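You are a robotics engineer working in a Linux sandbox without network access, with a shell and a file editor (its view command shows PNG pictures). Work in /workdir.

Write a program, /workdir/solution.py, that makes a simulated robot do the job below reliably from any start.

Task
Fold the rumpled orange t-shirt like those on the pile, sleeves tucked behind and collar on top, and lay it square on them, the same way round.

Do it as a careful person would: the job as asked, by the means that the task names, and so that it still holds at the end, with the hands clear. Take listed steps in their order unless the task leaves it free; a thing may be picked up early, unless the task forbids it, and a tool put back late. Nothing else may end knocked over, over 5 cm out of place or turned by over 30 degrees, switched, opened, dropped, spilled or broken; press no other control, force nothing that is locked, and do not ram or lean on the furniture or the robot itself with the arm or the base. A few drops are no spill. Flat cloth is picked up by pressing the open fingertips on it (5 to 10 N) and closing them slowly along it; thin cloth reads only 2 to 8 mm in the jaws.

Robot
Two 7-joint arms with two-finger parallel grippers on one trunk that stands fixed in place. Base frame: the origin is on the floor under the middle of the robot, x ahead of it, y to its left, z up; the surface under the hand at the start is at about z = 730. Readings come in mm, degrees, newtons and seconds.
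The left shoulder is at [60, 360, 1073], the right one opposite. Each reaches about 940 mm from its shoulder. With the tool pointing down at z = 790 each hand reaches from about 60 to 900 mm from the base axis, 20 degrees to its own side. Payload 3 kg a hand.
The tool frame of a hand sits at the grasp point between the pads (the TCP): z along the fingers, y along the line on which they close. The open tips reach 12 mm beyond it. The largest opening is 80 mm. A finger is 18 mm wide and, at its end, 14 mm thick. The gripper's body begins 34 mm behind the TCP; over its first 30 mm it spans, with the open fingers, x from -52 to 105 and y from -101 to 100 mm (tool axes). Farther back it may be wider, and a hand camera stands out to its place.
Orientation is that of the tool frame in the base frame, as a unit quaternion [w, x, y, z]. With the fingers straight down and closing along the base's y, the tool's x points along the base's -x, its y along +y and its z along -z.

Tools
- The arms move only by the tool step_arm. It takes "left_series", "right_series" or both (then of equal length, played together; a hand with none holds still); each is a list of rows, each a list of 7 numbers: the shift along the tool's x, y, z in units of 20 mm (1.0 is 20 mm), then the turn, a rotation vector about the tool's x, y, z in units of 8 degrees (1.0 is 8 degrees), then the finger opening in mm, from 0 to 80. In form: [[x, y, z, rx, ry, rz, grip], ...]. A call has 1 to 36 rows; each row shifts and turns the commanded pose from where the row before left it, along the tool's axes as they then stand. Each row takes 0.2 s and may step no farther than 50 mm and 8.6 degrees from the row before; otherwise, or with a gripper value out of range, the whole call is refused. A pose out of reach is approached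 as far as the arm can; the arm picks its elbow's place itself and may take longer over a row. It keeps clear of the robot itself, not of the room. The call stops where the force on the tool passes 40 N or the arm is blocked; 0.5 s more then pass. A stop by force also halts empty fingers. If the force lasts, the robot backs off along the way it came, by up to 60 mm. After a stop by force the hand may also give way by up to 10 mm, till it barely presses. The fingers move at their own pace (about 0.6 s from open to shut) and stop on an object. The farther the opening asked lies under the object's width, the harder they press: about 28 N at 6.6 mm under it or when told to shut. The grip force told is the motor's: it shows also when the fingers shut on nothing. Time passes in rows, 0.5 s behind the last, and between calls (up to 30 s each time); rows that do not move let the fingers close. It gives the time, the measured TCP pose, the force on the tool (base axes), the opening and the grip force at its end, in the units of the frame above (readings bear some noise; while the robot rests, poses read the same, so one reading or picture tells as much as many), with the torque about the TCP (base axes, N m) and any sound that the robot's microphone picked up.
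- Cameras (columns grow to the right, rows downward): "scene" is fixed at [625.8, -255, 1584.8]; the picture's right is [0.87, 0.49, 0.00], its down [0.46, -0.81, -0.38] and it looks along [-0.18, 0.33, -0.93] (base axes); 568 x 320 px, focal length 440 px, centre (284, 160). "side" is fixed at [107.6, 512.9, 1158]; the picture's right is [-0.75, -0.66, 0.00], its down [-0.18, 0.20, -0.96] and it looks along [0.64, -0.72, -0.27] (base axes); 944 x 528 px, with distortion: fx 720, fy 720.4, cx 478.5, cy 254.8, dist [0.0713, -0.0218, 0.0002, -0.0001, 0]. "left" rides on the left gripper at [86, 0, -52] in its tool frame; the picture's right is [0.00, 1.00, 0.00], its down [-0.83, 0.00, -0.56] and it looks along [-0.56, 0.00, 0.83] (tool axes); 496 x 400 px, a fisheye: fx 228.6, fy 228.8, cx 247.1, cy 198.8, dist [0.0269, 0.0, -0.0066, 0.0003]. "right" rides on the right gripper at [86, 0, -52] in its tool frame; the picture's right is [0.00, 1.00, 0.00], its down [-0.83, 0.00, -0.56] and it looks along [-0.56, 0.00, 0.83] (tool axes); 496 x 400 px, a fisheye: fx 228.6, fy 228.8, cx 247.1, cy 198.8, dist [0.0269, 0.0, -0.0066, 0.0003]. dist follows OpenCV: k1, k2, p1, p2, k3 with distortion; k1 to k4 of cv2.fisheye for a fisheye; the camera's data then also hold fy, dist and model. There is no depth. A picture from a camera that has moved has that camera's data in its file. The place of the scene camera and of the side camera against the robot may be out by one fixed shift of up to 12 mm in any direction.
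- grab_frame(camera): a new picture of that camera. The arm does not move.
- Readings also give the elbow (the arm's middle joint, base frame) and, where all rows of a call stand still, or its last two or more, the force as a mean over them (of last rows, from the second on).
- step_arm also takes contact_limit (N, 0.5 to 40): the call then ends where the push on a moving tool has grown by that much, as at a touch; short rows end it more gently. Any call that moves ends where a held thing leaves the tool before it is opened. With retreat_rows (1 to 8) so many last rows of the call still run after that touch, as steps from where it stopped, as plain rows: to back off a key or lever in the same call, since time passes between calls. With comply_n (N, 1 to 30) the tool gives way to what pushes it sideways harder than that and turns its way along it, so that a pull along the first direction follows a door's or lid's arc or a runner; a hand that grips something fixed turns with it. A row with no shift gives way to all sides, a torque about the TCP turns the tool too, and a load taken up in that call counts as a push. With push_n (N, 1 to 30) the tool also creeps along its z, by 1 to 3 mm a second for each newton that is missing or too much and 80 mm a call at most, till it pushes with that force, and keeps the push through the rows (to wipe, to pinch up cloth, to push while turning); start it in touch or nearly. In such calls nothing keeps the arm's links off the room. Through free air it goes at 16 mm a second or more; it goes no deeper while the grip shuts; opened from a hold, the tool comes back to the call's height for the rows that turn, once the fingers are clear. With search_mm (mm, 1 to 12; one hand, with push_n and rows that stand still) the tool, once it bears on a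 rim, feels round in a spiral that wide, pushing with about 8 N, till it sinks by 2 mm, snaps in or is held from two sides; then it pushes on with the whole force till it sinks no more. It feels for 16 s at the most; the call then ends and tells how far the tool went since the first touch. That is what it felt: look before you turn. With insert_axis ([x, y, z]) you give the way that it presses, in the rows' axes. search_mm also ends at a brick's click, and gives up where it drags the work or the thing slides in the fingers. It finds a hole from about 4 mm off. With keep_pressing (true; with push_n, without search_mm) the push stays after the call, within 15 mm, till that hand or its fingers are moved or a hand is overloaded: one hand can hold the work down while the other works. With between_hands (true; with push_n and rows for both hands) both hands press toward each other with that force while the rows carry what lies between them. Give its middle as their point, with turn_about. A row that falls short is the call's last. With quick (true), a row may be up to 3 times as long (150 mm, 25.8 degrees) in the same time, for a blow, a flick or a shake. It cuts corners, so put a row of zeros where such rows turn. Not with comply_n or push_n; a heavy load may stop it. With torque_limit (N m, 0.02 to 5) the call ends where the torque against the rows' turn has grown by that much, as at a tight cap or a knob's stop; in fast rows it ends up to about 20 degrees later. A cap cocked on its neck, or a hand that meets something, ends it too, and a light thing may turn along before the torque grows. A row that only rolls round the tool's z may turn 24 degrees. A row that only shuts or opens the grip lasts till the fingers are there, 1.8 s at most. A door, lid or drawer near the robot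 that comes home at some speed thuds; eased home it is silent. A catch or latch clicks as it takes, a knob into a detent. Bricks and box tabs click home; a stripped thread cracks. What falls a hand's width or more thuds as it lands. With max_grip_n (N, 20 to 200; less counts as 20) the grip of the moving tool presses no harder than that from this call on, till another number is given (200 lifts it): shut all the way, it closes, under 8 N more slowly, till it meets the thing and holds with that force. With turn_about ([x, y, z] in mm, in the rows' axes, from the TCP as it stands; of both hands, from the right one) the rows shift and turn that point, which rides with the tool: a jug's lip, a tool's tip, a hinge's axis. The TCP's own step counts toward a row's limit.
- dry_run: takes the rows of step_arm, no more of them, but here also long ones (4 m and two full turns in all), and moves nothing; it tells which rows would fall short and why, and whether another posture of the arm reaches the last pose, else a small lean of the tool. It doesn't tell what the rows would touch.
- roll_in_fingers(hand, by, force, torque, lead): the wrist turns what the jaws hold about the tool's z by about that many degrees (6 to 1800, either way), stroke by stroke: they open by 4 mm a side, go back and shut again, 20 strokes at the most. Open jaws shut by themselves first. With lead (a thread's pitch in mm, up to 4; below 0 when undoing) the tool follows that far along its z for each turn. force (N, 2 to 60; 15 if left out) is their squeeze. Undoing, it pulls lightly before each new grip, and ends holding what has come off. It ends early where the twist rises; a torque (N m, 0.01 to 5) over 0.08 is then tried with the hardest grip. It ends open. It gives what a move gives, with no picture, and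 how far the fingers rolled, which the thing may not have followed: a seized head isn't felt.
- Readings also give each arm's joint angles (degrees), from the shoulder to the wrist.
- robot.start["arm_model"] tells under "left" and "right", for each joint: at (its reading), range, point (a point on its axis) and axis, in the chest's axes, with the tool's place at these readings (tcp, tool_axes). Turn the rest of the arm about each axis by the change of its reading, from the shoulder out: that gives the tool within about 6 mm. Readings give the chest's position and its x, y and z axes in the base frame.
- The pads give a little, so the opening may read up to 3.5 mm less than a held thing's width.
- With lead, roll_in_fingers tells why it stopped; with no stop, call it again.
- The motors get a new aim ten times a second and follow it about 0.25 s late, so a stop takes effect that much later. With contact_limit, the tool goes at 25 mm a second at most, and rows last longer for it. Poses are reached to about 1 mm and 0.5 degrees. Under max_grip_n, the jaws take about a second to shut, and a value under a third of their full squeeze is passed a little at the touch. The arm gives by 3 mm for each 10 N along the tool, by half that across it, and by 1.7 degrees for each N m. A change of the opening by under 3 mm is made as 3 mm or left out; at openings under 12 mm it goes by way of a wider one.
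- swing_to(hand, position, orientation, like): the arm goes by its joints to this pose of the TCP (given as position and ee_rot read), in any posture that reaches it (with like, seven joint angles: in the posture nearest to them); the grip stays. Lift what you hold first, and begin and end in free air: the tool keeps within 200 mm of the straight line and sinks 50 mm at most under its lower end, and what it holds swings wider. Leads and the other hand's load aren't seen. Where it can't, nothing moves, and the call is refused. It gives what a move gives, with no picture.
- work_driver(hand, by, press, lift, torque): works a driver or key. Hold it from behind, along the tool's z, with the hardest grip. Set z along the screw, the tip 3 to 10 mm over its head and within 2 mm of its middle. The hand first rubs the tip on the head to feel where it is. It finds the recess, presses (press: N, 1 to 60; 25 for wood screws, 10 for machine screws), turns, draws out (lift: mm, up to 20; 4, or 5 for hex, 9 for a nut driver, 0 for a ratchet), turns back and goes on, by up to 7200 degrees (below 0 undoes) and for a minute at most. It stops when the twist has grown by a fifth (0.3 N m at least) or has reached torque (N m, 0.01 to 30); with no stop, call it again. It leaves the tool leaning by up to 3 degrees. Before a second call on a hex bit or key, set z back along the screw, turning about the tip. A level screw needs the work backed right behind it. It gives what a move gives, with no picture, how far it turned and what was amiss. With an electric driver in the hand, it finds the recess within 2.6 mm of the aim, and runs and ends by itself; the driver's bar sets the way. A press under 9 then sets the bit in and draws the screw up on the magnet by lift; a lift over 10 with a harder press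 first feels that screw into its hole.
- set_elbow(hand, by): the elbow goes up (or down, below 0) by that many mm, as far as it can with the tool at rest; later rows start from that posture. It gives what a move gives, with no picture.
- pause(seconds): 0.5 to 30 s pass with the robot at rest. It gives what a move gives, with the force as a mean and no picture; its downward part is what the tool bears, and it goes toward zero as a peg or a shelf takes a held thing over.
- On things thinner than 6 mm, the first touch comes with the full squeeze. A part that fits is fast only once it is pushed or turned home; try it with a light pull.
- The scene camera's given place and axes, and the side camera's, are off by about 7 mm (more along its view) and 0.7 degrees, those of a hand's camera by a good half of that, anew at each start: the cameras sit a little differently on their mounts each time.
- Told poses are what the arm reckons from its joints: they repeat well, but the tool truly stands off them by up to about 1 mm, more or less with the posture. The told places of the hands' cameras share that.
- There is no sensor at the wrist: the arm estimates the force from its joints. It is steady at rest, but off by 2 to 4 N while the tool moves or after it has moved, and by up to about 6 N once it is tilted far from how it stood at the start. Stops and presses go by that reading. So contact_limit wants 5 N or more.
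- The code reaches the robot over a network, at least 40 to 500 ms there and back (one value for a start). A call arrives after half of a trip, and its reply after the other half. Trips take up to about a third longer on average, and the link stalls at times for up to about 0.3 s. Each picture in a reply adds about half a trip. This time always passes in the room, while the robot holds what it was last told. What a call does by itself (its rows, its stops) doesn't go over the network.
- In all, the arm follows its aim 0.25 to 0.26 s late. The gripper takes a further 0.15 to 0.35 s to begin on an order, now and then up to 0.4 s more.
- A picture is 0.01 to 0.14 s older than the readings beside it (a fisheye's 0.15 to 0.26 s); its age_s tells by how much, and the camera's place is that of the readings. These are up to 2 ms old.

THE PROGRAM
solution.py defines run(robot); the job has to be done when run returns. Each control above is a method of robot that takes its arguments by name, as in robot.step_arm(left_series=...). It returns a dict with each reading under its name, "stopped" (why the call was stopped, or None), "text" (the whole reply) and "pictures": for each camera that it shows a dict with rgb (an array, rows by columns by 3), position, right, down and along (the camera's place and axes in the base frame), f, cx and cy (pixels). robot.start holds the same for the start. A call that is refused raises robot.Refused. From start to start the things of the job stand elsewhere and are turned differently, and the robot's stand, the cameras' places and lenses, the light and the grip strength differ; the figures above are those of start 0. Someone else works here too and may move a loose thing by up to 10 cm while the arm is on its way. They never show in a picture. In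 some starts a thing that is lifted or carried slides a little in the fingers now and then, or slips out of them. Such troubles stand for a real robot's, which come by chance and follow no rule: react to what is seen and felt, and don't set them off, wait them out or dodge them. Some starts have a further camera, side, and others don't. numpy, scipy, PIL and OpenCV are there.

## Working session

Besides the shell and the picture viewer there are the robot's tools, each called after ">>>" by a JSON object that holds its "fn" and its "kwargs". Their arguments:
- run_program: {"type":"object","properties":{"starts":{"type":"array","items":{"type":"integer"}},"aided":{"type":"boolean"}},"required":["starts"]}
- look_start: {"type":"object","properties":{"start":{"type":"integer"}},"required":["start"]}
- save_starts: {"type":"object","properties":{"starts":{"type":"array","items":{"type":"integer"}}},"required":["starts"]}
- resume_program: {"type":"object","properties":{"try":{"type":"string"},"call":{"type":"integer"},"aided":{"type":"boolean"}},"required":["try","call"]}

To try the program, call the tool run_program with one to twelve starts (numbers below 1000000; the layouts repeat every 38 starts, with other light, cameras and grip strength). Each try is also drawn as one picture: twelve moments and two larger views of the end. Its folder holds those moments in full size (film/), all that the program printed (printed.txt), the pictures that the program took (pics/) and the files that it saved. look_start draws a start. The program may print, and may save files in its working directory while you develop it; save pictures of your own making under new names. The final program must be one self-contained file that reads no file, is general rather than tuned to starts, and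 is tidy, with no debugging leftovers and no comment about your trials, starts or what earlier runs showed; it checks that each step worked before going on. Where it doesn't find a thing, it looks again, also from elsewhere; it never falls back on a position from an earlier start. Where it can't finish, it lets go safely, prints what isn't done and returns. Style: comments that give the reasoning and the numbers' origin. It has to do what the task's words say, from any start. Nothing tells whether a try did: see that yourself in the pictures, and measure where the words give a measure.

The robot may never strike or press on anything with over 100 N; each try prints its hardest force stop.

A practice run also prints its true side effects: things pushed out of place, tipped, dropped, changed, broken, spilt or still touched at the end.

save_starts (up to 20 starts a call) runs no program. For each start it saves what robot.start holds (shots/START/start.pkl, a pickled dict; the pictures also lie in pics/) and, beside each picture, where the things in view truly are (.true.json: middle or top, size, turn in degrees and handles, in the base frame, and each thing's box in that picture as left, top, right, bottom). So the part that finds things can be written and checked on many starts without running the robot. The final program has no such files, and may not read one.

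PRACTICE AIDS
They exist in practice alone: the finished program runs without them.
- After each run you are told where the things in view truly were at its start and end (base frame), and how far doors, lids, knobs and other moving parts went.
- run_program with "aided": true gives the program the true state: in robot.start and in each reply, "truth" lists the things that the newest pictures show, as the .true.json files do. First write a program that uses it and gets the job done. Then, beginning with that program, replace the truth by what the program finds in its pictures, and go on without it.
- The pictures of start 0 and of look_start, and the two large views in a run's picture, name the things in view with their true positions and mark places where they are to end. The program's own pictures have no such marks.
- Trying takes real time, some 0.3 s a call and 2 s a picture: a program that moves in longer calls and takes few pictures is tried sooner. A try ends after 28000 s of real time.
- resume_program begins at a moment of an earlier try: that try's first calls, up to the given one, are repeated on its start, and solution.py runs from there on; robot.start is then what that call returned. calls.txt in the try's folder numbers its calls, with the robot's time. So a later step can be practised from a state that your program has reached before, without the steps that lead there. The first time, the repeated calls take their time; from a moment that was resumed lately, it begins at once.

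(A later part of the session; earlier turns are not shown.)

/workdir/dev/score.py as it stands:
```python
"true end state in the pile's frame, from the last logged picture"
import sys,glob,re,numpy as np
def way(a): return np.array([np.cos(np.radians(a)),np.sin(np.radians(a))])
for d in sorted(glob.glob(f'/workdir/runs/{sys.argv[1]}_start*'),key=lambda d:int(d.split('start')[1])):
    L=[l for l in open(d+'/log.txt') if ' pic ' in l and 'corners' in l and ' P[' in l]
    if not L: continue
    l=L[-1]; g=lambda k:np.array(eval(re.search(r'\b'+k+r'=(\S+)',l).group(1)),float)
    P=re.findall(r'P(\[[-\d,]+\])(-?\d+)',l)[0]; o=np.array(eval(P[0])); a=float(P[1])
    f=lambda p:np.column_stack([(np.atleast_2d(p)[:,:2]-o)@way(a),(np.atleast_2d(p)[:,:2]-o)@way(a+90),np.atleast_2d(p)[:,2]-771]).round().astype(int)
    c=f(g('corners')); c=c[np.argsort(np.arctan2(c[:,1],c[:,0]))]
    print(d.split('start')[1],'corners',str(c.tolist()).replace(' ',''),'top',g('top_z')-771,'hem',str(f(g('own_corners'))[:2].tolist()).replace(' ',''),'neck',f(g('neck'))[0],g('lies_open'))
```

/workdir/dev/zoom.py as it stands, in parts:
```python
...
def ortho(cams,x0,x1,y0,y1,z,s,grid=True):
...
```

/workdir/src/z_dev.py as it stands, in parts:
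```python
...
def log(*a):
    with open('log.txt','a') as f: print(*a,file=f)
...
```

View /workdir/view/a.jpg

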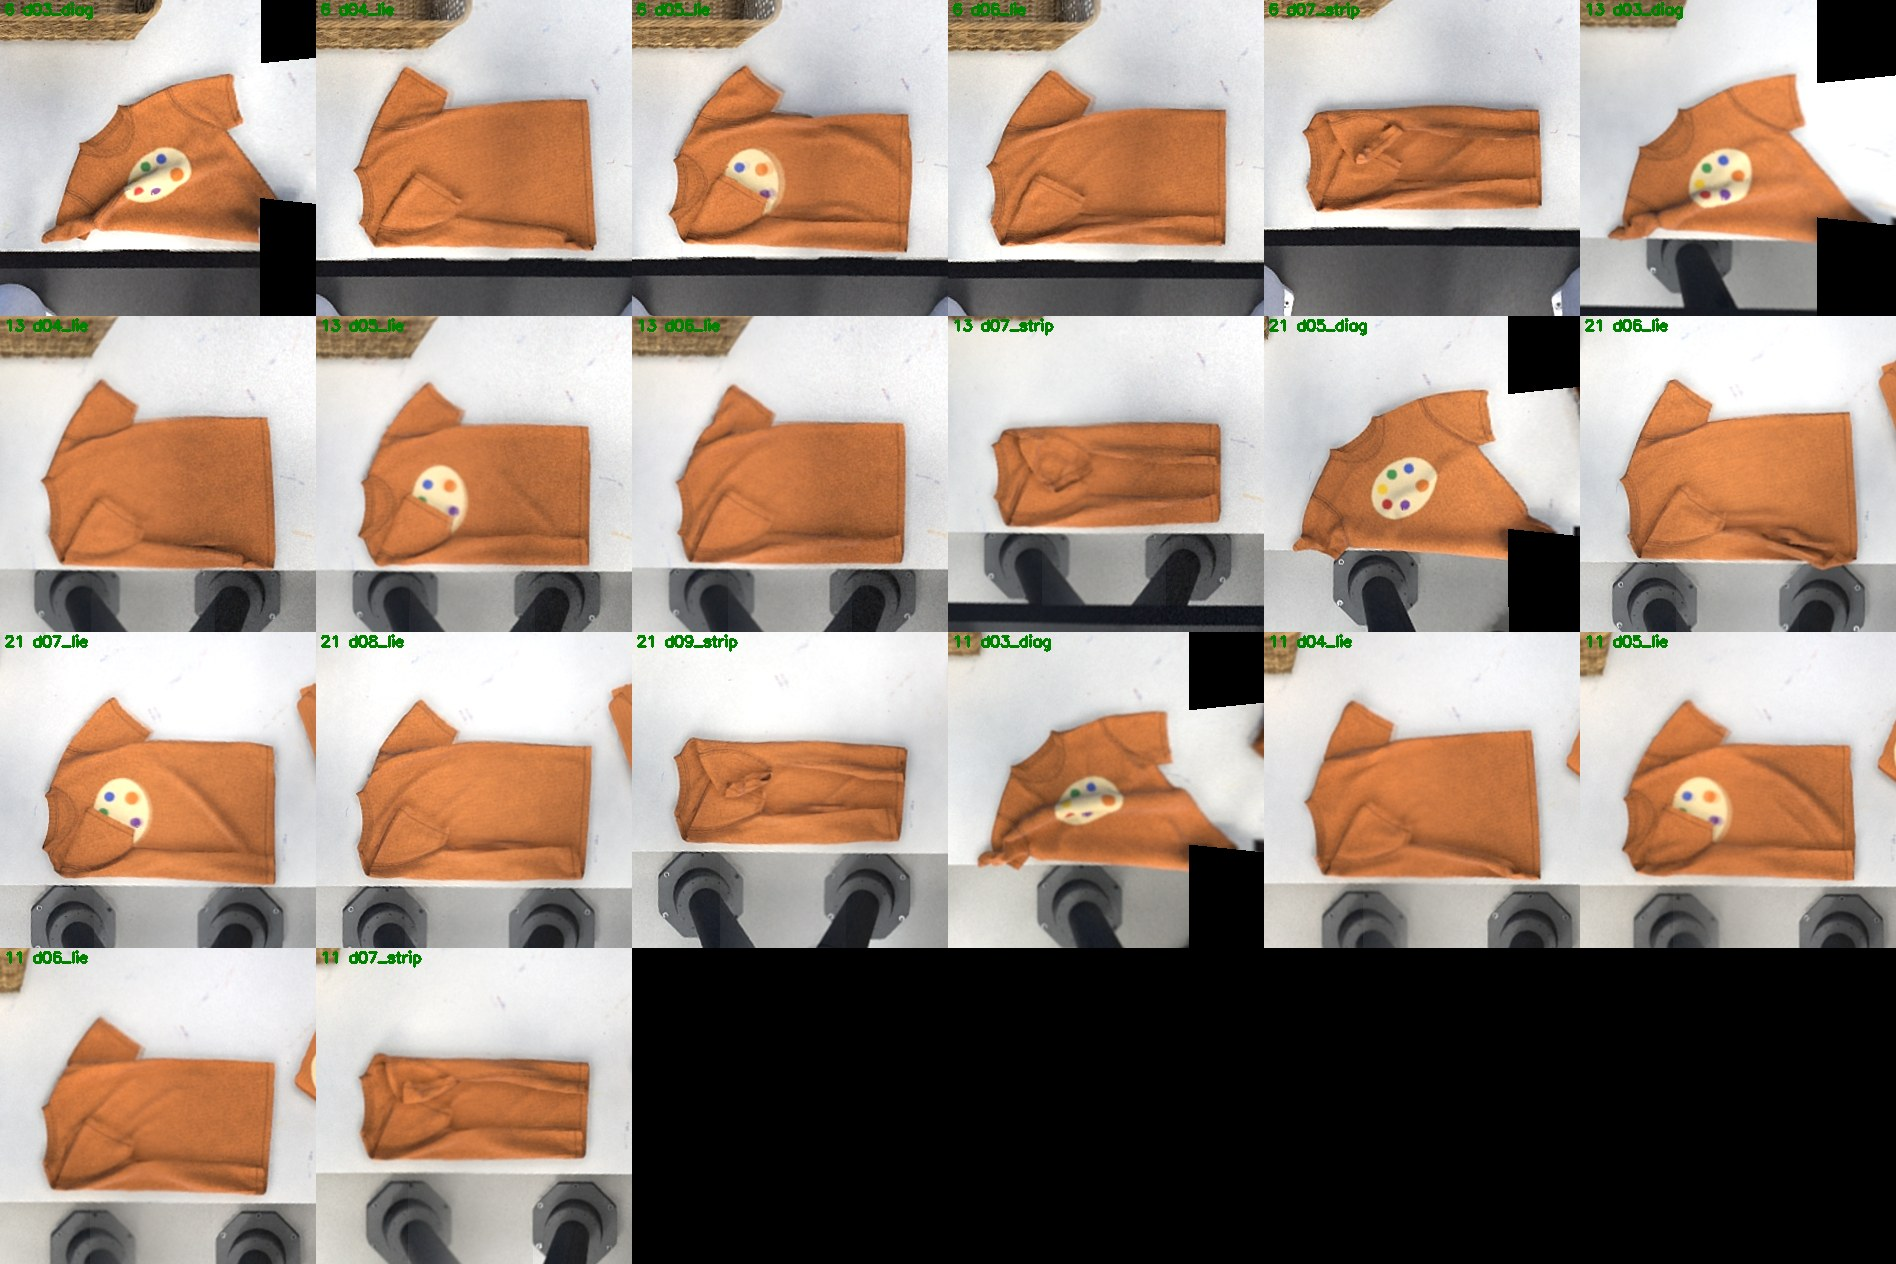

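```bash
cd /workdir && for s in 26 28 1; do echo == $s; awk '/^return/{f=1} f' runs/022_start$s/log.txt | grep -v ' dry ' | sed 's/; the commanded pose.*//; s/corners=.* P\[/P[/' | cut -c1-210 | head -32; done; grep -B3 -A3 'step' runs/022_start26/calls.txt | tail -22 | cut -c1-200
```

```text
== 26
return -8 59 -4.0
route 129 [(-90, np.float64(58.5683419836776))]
shove -90 59 right 0 [ 499. -447.  747.]
#129 [1309s t=264.9] step 6  | r [499,-448,931] F[0,-1,1] w79.6 q[-22,0,5,141,25,50,-130] 
PERFORM shove 35 {(0.0,): inf}
#131 [1311s t=266.9] step 6  | r [498,-448,805] F[-1,-2,0] w79.6 q[-25,18,10,140,31,32,-138] 
#132 [1312s t=268.7] step 6  | r [499,-447,747] F[0,-2,0] w79.6 q[-25,28,11,138,33,26,-141] 
#133 [1323s t=271.1] step 8  | r [493,-371,751] F[-2,0,-1] w79.6 q[-21,26,17,142,37,20,-136] stopped in row 8 (right hand): the force on the tool passed its limit at 40 N (the readings are from after the stop)
shove trouble a move fell short: stopped in row 8 (right hand): the force on the tool passed its limit at 40 N (the readings are from after the stop)
#134 [1326s t=272.7] step 5  | r [493,-386,930] F[0,-2,0] w79.6 q[-22,-3,13,145,28,46,-124] 
#135 [1327s t=274.7] step 6  | r [481,-265,1071] F[-1,0,0] w79.6 q[-19,-20,37,137,-8,65,-71] 
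#136 [1328s t=276.2] swin 0 {'hand': 'right'} | r [481,-264,1070] F[-1,0,0] w79.6 q[5,-16,14,136,-16,67,-64] 
#137 pic right P[481,-251]8
return -7 16 -0.7
route 0 []
#138 [1330s t=277.4] step 1  | l [430,560,1130] F[0,0,-2] w59.6 q[-31,-24,3,135,1,70,-120] 
#139 [1330s t=278.3] step 1  | r [483,-280,1070] F[0,2,0] w79.6 q[5,-17,13,137,-17,66,-66] 
stack along -114 141 across -107 110 print [([56.0, -12.0], 2.9)]
faults ["its print is not where the pile's was"]
== 28
return -88 119 3.5
route 348 [(-90, np.float64(119.3954148400154)), (0, np.float64(88.30114955807107))]
shove -90 119 right 0 [ 482. -471.  747.]
#141 [1292s t=283.3] step 6  | r [482,-471,930] F[0,2,0] w80.0 q[24,-3,-45,144,23,48,-127] 
#142 [1294s t=284.7] swin 0 {'hand': 'right'} | r [482,-471,930] F[-1,1,0] w80.0 q[10,-2,-30,144,24,48,-128] 
PERFORM shove 35 {(0.0,): inf}
#144 [1295s t=286.6] step 6  | r [481,-471,804] F[0,0,0] w80.0 q[1,18,-18,141,44,36,-146] 
#145 [1297s t=288.4] step 6  | r [482,-472,748] F[0,1,0] w80.0 q[-2,28,-13,138,54,32,-154] 
#146 [1318s t=291.1] step 14  | r [483,-377,749] F[0,1,1] w80.0 q[5,25,-7,142,61,27,-150] stopped in row 11 (right hand): the force on the tool passed its limit at 40 N (the readings are from after the stop)
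shove trouble a move fell short: stopped in row 11 (right hand): the force on the tool passed its limit at 40 N (the readings are from after the stop)
#147 [1327s t=292.8] step 5  | r [482,-394,930] F[0,2,-2] w80.0 q[6,-6,-16,148,26,44,-120] 
#148 [1328s t=294.6] step 6  | r [483,-227,1071] F[0,2,0] w80.0 q[10,-14,14,133,-17,69,-60] 
#149 pic right P[479,-259]2
return -83 65 8.0
route 287 [(-90, np.float64(64.62061934431676)), (0, np.float64(82.72066687238276))]
shove -90 65 right 0 [ 493. -409.  747.]
#150 [1331s t=296.7] step 6  | r [492,-408,929] F[0,1,1] w80.0 q[6,-2,-18,144,26,47,-126] 
PERFORM shove 35 {(0.0,): inf}
#152 [1332s t=298.7] step 6  | r [492,-410,805] F[0,1,-1] w80.0 q[4,17,-13,142,44,34,-142] 
#153 [1334s t=300.5] step 6  | r [492,-410,747] F[0,1,0] w80.0 q[0,27,-8,138,53,30,-151] 
#154 [1353s t=302.8] step 9  | r [488,-339,749] F[-1,1,0] w80.0 q[7,26,-5,141,58,26,-146] stopped in row 9 (right hand): the force on the tool passed its limit at 40 N (the readings are from after the stop)
shove trouble a move fell short: stopped in row 9 (right hand): the force on the tool passed its limit at 40 N (the readings are from after the stop)
#155 [1361s t=305.2] step 5  | r [490,-354,930] F[-2,1,-1] w80.0 q[9,-4,-13,147,27,44,-119] 
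#156 [1362s t=307.7] step 6  | r [477,-222,1069] F[1,2,1] w80.0 q[11,-14,13,134,-16,69,-59] 
#157 pic right P[475,-218]7
return -80 30 11.5
route 249 [(-90, np.float64(29.88184948928722)), (0, np.float64(79.51272208990547))]
shove -90 30 right 0 [ 497. -369.  747.]
#158 [1365s t=310.6] step 6  | r [497,-368,930] F[0,1,0] w80.0 q[9,-3,-16,144,26,46,-124] 
PERFORM shove 35 {(0.0,): inf}
#160 [1366s t=312.5] step 6  | r [496,-369,806] F[-1,1,0] w80.0 q[7,17,-11,142,45,34,-141] 
#161 [1368s t=314.5] step 6  | r [497,-369,746] F[-1,1,1] w80.0 q[6,27,-8,138,54,29,-150] 
== 1
return -13 -109 -2.0
route 179 [(90, np.float64(109.48937793131698))]
shove 90 109 right 0 [ 594. -151.  754.]
#154 [1501s t=364.2] step 5  | r [596,-153,929] F[-3,0,-1] w80.0 q[30,16,-5,121,-27,46,-73] 
PERFORM shove 35 {(0.0,): inf}
#156 [1505s t=367.5] step 6  | r [594,-150,806] F[0,0,0] w80.0 q[30,30,-6,121,-32,32,-66] 
#157 [1507s t=369.6] step 6  | r [594,-151,754] F[-1,1,0] w80.0 q[31,37,-8,118,-35,28,-62] 
#158 [1523s t=372.2] step 13  | r [627,-209,758] F[-3,1,0] w80.0 q[26,38,-10,117,-34,26,-69] stopped in row 8 (right hand): the force on the tool passed its limit at 40 N (the readings are from after the stop)
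shove trouble a move fell short: stopped in row 8 (right hand): the force on the tool passed its limit at 40 N (the readings are from after the stop)
#159 [1529s t=373.9] step 4  | r [619,-196,929] F[-1,1,-2] w80.0 q[25,16,-5,121,-28,44,-78] 
#160 [1530s t=376.0] step 6  | r [716,-394,1071] F[-2,-1,-1] w80.0 q[12,20,-12,93,-17,68,-83] 
#161 pic right P[671,-315]24
return -4 -70 -5.7
route 140 [(90, np.float64(70.49556018286115))]
shove 90 70 right 0 [ 618. -184.  754.]
#162 [1533s t=379.2] step 7  | r [618,-184,929] F[0,0,0] w80.0 q[27,17,-6,120,-26,46,-74] 
PERFORM shove 35 {(0.0,): inf}
#164 [1534s t=381.7] step 6  | r [617,-184,805] F[-1,0,0] w80.0 q[27,32,-7,118,-31,34,-67] 
#165 [1535s t=383.9] step 6  | r [618,-183,754] F[-1,0,0] w80.0 q[27,38,-8,116,-33,28,-64] 
#166 [1547s t=386.2] step 9  | r [646,-242,758] F[-2,1,2] w80.0 q[22,39,-9,115,-33,27,-69] stopped in row 8 (right hand): the force on the tool passed its limit at 40 N (the readings are from after the stop)
shove trouble a move fell short: stopped in row 8 (right hand): the force on the tool passed its limit at 40 N (the readings are from after the stop)
#167 [1552s t=388.0] step 4  | r [640,-228,929] F[-1,0,-1] w80.0 q[20,18,-4,119,-28,44,-78] 
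#168 [1553s t=390.8] step 6  | r [707,-399,1071] F[-1,0,0] w80.0 q[11,18,-10,96,-18,68,-82] 
#169 pic right P[683,-347]20
return 3 -34 -10.1
route 104 [(90, np.float64(34.373428142797366))]
shove 90 34 right 0 [ 639. -214.  754.]
#170 [1556s t=394.5] step 6  | r [640,-215,929] F[-1,1,0] w80.0 q[20,19,-2,116,-27,48,-73] 
PERFORM shove 35 {(0.0,): inf}
#172 [1558s t=397.0] step 6  | r [639,-214,805] F[-1,0,0] w80.0 q[23,33,-6,115,-30,35,-67] 
#173 [1559s t=399.1] step 6  | r [639,-213,754] F[0,0,0] w80.0 q[24,40,-7,113,-32,31,-64] 
#174 [1570s t=401.2] step 6  | r [661,-268,758] F[-2,5,4] w80.0 q[18,40,-8,112,-32,29,-69] 
120 252.0 s step_arm
121 254.4 s step_arm
122 258.8 s step_arm
123 260.2 s step_arm
124 260.4 s grab_frame
125 260.7 s grab_frame
126 261.8 s step_arm
127 262.7 s step_arm
128 262.8 s grab_frame
129 264.9 s step_arm
130 265.0 s dry_run
131 266.9 s step_arm
132 268.7 s step_arm
133 271.1 s step_arm
134 272.7 s step_arm
135 274.7 s step_arm
136 276.2 s swing_to
137 276.4 s grab_frame
138 277.4 s step_arm
139 278.3 s step_arm
140 278.4 s grab_frame
141 278.8 s grab_frame
```

```bash
cd /workdir && python3 - <<'E'
import glob,re
for f in sorted(glob.glob('runs/0[12][0-9]_start*/log.txt')):
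    L=open(f).read().split('\n'); ret=False; out=[]
    for i,l in enumerate(L):
        if l.startswith('return'): ret=True
        if re.match(r'shove -?\d',l):
            nxt=[]
            for m in L[i+1:]:
                if re.match(r'(shove -?\d|return|route|pile)',m): break
                nxt.append(m)
            tr=any('passed its limit' in m for m in nxt)
            if ret or tr: out.append(('R' if ret else 'I')+' '.join(l.split()[1:4]).replace('right','r').replace('left','l')+('!!' if tr else ''))
    if out and int(f[5:8])>=18: print(f[5:-8],out)
E
```

```text
018_start1 ['R90 199 r']
018_start21 ['R90 205 r']
018_start28 ['I-90 120 r!!', 'R90 127 r']
018_start7 ['R180 112 r!!', 'R180 28 r']
019_start0 ['R180 123 r', 'R-90 96 r!!', 'R-90 91 r', 'R180 120 r']
019_start1 ['R90 101 r']
019_start11 ['R180 103 r']
019_start21 ['R90 139 r', 'R180 32 r']
019_start7 ['R180 72 r']
020_start40 ['R-90 119 r!!', 'R-90 89 r!!', 'R-90 47 r!!', 'R180 67 r']
020_start45 ['R90 62 r', 'R180 62 r']
020_start51 ['R90 242 r']
020_start59 ['R90 183 r']
021_start1 ['R90 198 r']
021_start10 ['I-90 260 r!!', 'R90 283 r']
021_start11 ['R90 167 l', 'R180 177 r']
021_start13 ['R90 245 r']
021_start2 ['R-90 91 r', 'R180 67 r']
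021_start21 ['R90 185 r']
021_start35 ['R180 71 r']
022_start1 ['R90 109 r!!', 'R90 70 r!!', 'R90 34 r']
022_start10 ['R-90 56 r']
022_start11 ['R-90 62 r!!']
022_start2 ['R-90 60 r', 'R180 73 r']
022_start21 ['R-90 49 r']
022_start26 ['R-90 59 r!!']
022_start28 ['R-90 119 r!!', 'R-90 65 r!!', 'R-90 30 r', 'R0 78 r']
022_start35 ['R90 32 r', 'R180 87 r']
022_start7 ['R-90 67 r!!', 'R-90 27 r']
```

```bash
cd /workdir && ls runs/022_start28/film runs/022_start28/pics | head -60; python3 dev/sheet.py 022 1,26,28,2,35 's\d\d_end' 4 450 0.55
```

```text
runs/022_start28/film:
00_0s.png
01_22s.png
02_46s.png
03_66s.png
04_91s.png
05_108s.png
06_136s.png
07_163s.png
08_205s.png
09_244s.png
10_291s.png
11_336s.png

runs/022_start28/pics:
000_left.json
000_left.png
000_right.json
000_right.png
000_scene.json
000_scene.png
000_side.json
000_side.png
002_left.json
002_left.png
003_right.json
003_right.png
006_left.json
006_left.png
007_right.json
007_right.png
016_right.json
016_right.png
029_left.json
029_left.png
043_left.json
043_left.png
044_right.json
044_right.png
059_left.json
059_left.png
060_right.json
060_right.png
079_left.json
079_left.png
080_right.json
080_right.png
102_right.json
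102_right.png
104_left.json
104_left.png
105_right.json
105_right.png
106_side.json
106_side.png
121_left.json
121_left.png
122_right.json
122_right.png
129_left.json
```

View /workdir/view/a.jpg

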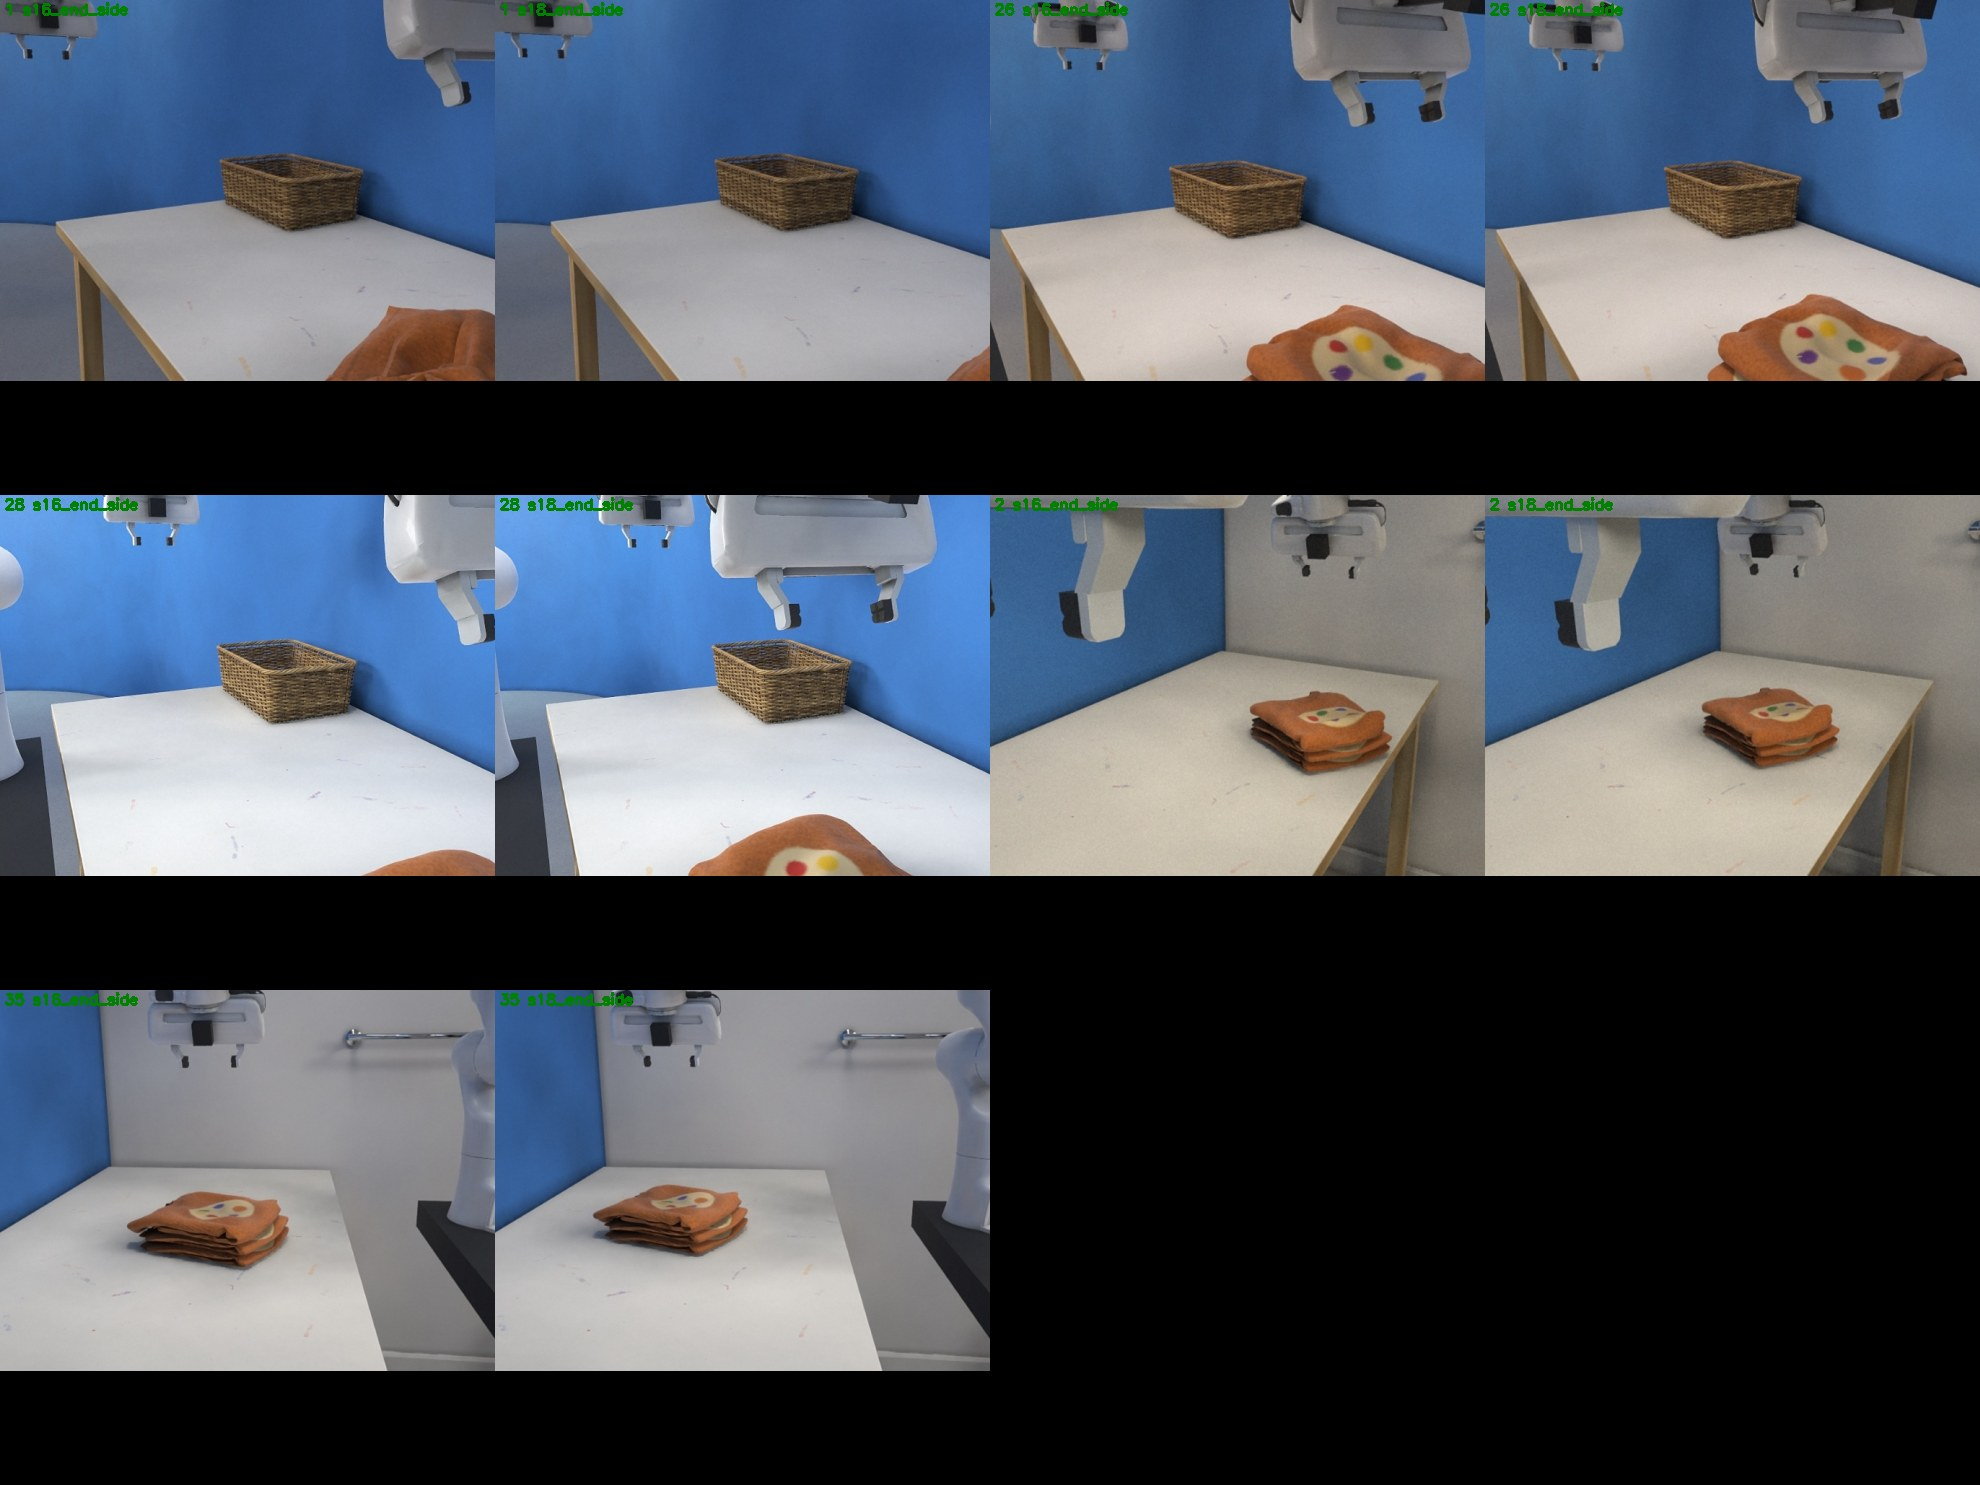

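```bash
cd /workdir && python3 dev/score.py 022; for s in 2 26 28 35; do echo == $s; grep -E '^(variant|pinched)' runs/022_start$s/log.txt | tail -3; awk '/^variant/{f=1} f' runs/022_start$s/log.txt | grep ' pic ' | tail -1 | cut -c1-700; done; python3 dev/sheet.py 022 2,26,28,35 'd\d\d_end' 4 170 1.4; cp view/a.jpg view/b.jpg;  python3 dev/sheet.py 022 2,26,28,35 'carry' 4 400 0.6
```

```text
0 corners [[-137,694,217],[-77,365,-39],[-185,675,25],[-129,283,-39]] top 250.0 hem [[-110,504,-23],[-129,283,-39]] neck [-154  605    2] 0.3
1 corners [[-122,-77,24],[139,-104,-1],[167,80,-39],[-111,96,-5]] top 55.0 hem [[147,80,-33],[-100,94,-6]] neck [114 -62   2] 0.33
2 corners [[-106,-72,16],[96,-114,18],[106,98,15],[-103,101,11]] top 45.0 hem [[104,56,11],[106,-47,3]] neck [112   4   7] 0.26
6 corners [[157,418,-37],[72,757,-38],[-112,868,-26],[-208,368,6]] top 15.0 hem [[24,503,-39],[-193,355,-2]] neck [ 93 701 -39] 0.64
7 corners [[-61,176,-26],[-299,563,-37],[-459,466,-29],[-243,75,-30]] top -7.0 hem [[-89,160,-30],[-215,99,-34]] neck [-370  524  -39] 0.55
10 corners [[70,157,-32],[26,609,-35],[-172,590,-20],[-149,142,-34]] top -5.0 hem [[32,159,-27],[-98,147,-33]] neck [-71 611 -39] 0.57
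11 corners [[-356,534,-30],[-147,141,-31],[-549,436,-22],[-322,51,-33]] top -5.0 hem [[-184,124,-31],[-290,75,-34]] neck [-454  504  -39] 0.54
21 corners [[55,621,-29],[-145,675,-27],[-58,180,-36],[-238,238,-29]] top 0.0 hem [[-92,196,-29],[-187,239,-35]] neck [-28 657 -39] 0.54
26 corners [[-83,-92,25],[138,-88,-6],[135,76,-18],[-89,92,13]] top 45.0 hem [[98,65,8],[121,-63,-10]] neck [128  22 -15] 0.26
28 corners [[-92,-93,26],[112,-120,-19],[139,88,-3],[-86,96,16]] top 43.0 hem [[96,82,2],[95,-81,2]] neck [123 -12 -32] 0.28
35 corners [[-86,-107,9],[124,-91,4],[132,98,2],[-98,101,15]] top 34.0 hem [[99,49,17],[110,-78,1]] neck [133  19 -15] 0.28
== 2
pinched {'left': 8.4, 'right': 4.6}
variant carry 70 free 169 skew 6 brush 1
pinched {'left': 9.2, 'right': 4.6}
#156 pic right corners=[[812,-154,786],[632,-47,782],[543,-195,787],[697,-333,789]] top_z=816 own_corners=[[789,-189,782],[739,-280,774],[739,-182,799],[735,-175,777]] lies_open=0.26 neck=[770,-238,778] P[671,-186]-30 P[676,-185]-30
== 26
pinched {'left': 6.0, 'right': 4.0}
variant carry 56 free 189 skew 2 brush 0
pinched {'left': 9.2, 'right': 6.8}
#137 pic right corners=[[628,-322,765],[599,-161,753],[376,-180,784],[410,-361,796]] top_z=816 own_corners=[[565,-177,779],[607,-300,761],[529,-207,807],[521,-195,792]] lies_open=0.26 neck=[601,-215,756] P[478,-257]9 P[481,-251]8
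== 28
pinched {'right': 4.0}
variant carry 44 free 202 skew 0 brush 1
pinched {'left': 7.3, 'right': 6.1}
#173 pic right corners=[[534,-309,752],[518,-100,768],[296,-139,787],[329,-325,797]] top_z=814 own_corners=[[477,-115,773],[510,-274,773],[476,-180,791],[477,-182,775]] lies_open=0.28 neck=[523,-201,739] P[400,-215]12 P[402,-209]10
== 35
pinched {'right': 3.5}
variant carry 70 free 182 skew 1 brush 1
pinched {'left': 8.4, 'right': 7.8}
#159 pic right corners=[[834,-224,773],[623,-132,786],[553,-328,780],[753,-395,775]] top_z=805 own_corners=[[784,-257,788],[745,-378,772],[744,-237,793],[691,-319,777]] lies_open=0.28 neck=[804,-298,756] P[674,-263]-23 P[677,-263]-23
```

View /workdir/view/b.jpg

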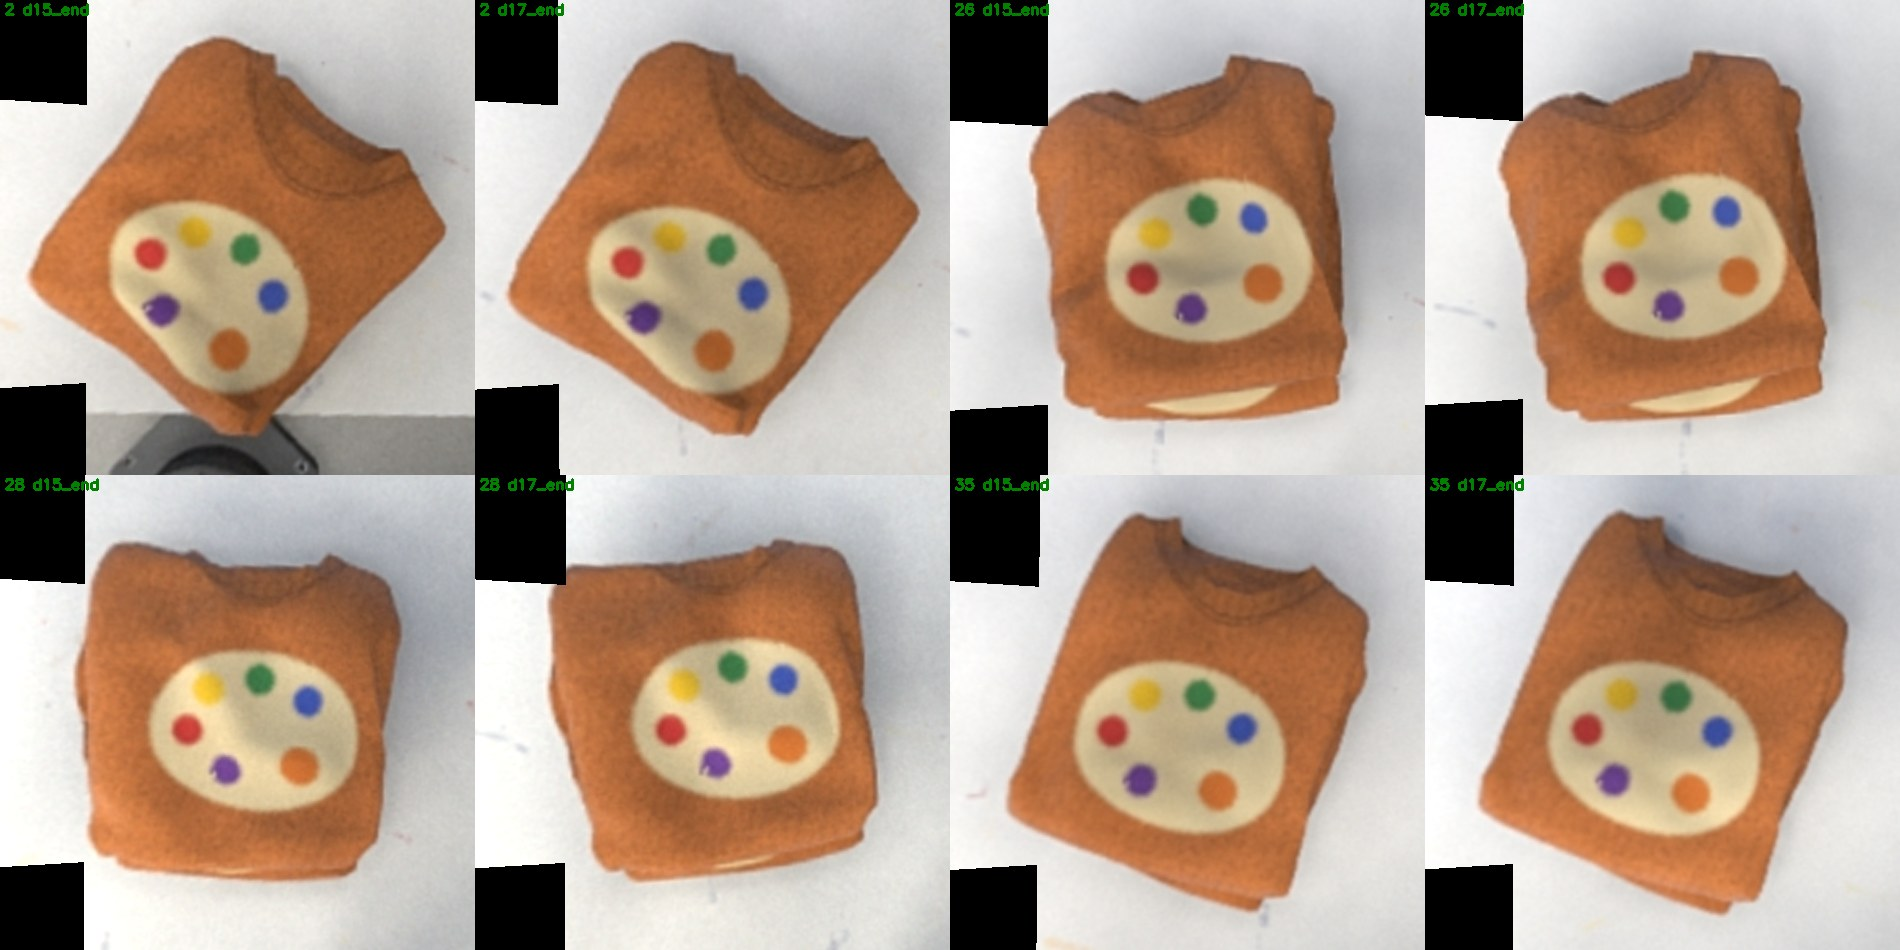

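View /workdir/view/a.jpg

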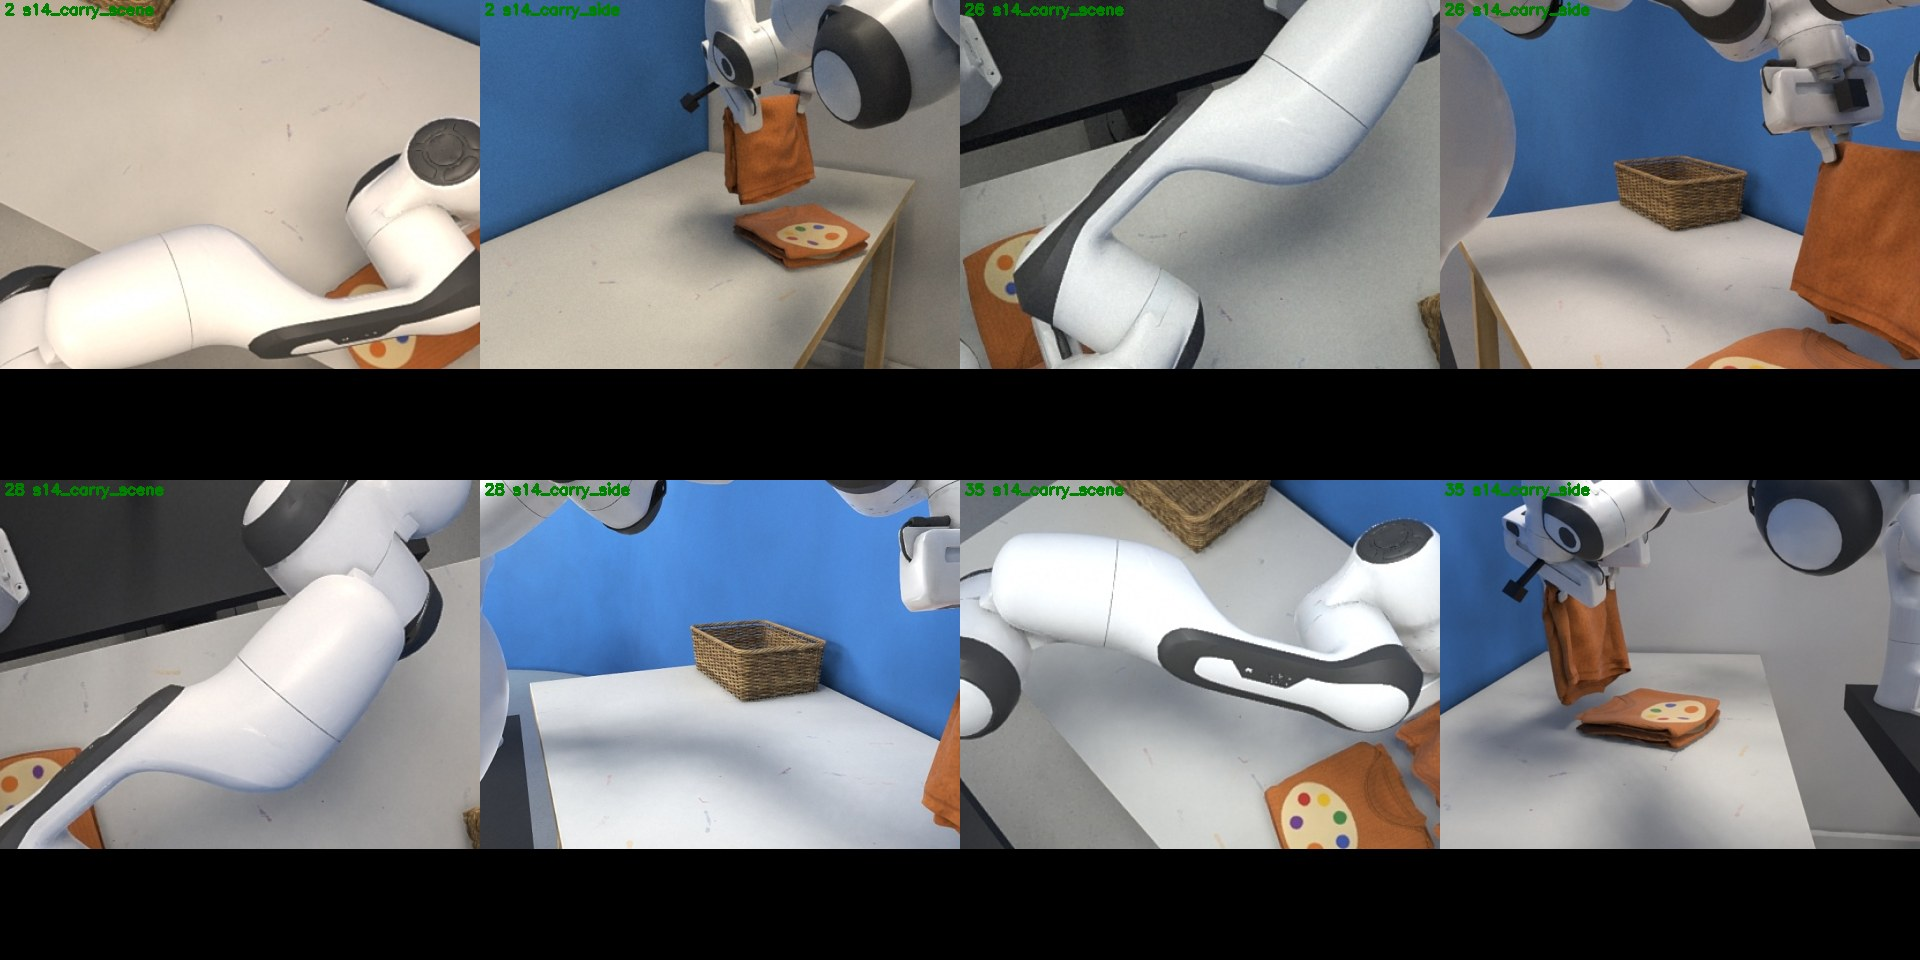

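```bash
cd /workdir && cat dev/zoom.py | head -30; python3 - <<'E'
import sys,glob,pickle,cv2,numpy as np,re
sys.path.insert(0,'dev')
from zoom import *
ims=[]
for s in (2,26,28,35,7,10):
    d=f'runs/022_start{s}/'
    lie=sorted(glob.glob(d+'d*_lie.pkl'))[-1]; st=glob.glob(d+'d*_strip.pkl')[0]
    L=open(d+'log.txt').read(); m=re.search(r'yc (\d+) xn ([\d.]+)',L); yc,xn=float(m[1]),float(m[2])
    print(s,[l[:170] for l in L.split('\n') if l.startswith('lie')][-1][45:],[l for l in L.split('\n') if l.startswith('far')],[l for l in L.split('\n') if l.startswith('folded')][0][25:])
    col=[]
    for f in (lie,st):
        col.append(ortho(pickle.load(open(f,'rb')),xn-40,xn+400 if f==lie else xn+270,yc-20,yc+270,738,1.1,False))
    ims.append(np.vstack(col))
cv2.imwrite('view/a.jpg',np.hstack(ims))
E
```

```text
"zoomed plan views from saved cameras: zoom.py NCOLS x0 x1 y0 y1 z scale pkls..."
import sys,glob,pickle,numpy as np,cv2
src=open('/workdir/src/a_motion.py').read()+open('/workdir/src/b_vision.py').read()
exec(src)
def ortho(cams,x0,x1,y0,y1,z,s,grid=True):
    X=np.arange(x1,x0,-1/s); Y=np.arange(y1,y0,-1/s)
    g=np.stack(np.broadcast_arrays(X[:,None],Y[None],z),-1).astype(np.float32)
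    tot=0;w=0
    for c in cams:
        u,v,free=project(c,g)
        col=cv2.remap(balanced(c['rgb']),u.astype(np.float32),v.astype(np.float32),cv2.INTER_CUBIC)
        ray=g-c['position']; sh=free*(ray[...,2]**2/np.sum(ray**2,-1))**6
        tot=tot+col*sh[...,None]; w=w+sh
    im=np.clip(tot/np.maximum(w,1e-9)[...,None]*230,0,255).astype(np.uint8)[:,:,::-1].copy()
    if grid:
        for x in np.arange(np.ceil(x0/50)*50,x1,50):
            r=int((x1-x)*s); cv2.line(im,(0,r),(12,r),(0,0,0),1); cv2.putText(im,str(int(x)),(14,r+4),0,0.35,(0,0,0),1)
            for y in np.arange(np.ceil(y0/50)*50,y1,50): cv2.circle(im,(int((y1-y)*s),r),1,(255,0,0),-1)
        for y in np.arange(np.ceil(y0/50)*50,y1,50):
            c=int((y1-y)*s); cv2.putText(im,str(int(y)),(c-12,im.shape[0]-4),0,0.35,(0,0,0),1)
    return im
if __name__=='__main__':
    n=int(sys.argv[1]); x0,x1,y0,y1,z,s=map(float,sys.argv[2:8])
    fs=[f for a in sys.argv[8:] for f in sorted(glob.glob(a))]
    ims=[]
    for f in fs:
        im=ortho(pickle.load(open(f,'rb')),x0,x1,y0,y1,z,s); cv2.putText(im,f[-30:],(40,14),0,0.45,(0,120,0),1); ims.append(im)
    while len(ims)%n: ims.append(ims[0]*0)
    cv2.imwrite('/workdir/view/a.jpg',np.vstack([np.hstack(ims[i:i+n]) for i in range(0,len(ims),n)]),[1,90])
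2 260 True fold [-100, -94, -95, -97, -97, -99, -101, -103] bow 5 span [104.  95.  78.] True ['far left 135 342 154', 'far right 470 244 182'] ength 471 widths [193, 194, 199, 201, 197, 195, 205] widest 106 print []
26  268 True fold [-84, -87, -89, -90, -90, -92, -95, -98] bow 1 span [95. 83. 89.] True ['far left 122 330 166', 'far right 464 255 171'] ength 478 widths [195, 204, 208, 204, 199, 198, 185] widest 108 print []
28  264 True fold [-100, -102, -102, -101, -101, -101, -101, -103] bow 1 span [111.  98.  84.] True ['far left 135 345 151', 'far right 471 250 176'] ength 480 widths [193, 197, 201, 203, 201, 204, 207] widest 104 print []
35  291 True fold [-99, -103, -105, -109, -109, -110, -112, -114] bow 2 span [102.  99. 106.] True ['far left 124 346 150', 'far right 462 272 154'] ength 481 widths [198, 200, 204, 202, 198, 190, 186] widest 107 print []
7 282 True fold [-99, -98, -97, -96, -95, -94, -94, -99] bow 4 span [105.  94.  90.] True ['far left 139 341 155', 'far right 478 256 170'] ength 479 widths [210, 211, 217, 209, 203, 202, 201] widest 115 print []
10 278 True fold [-100, -99, -101, -104, -106, -108, -111, -113] bow 2 span [101.  98. 104.] True ['far left 128 345 151', 'far right 461 270 156'] ength 475 widths [213, 219, 215, 209, 209, 203, 206] widest 110 print []
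```

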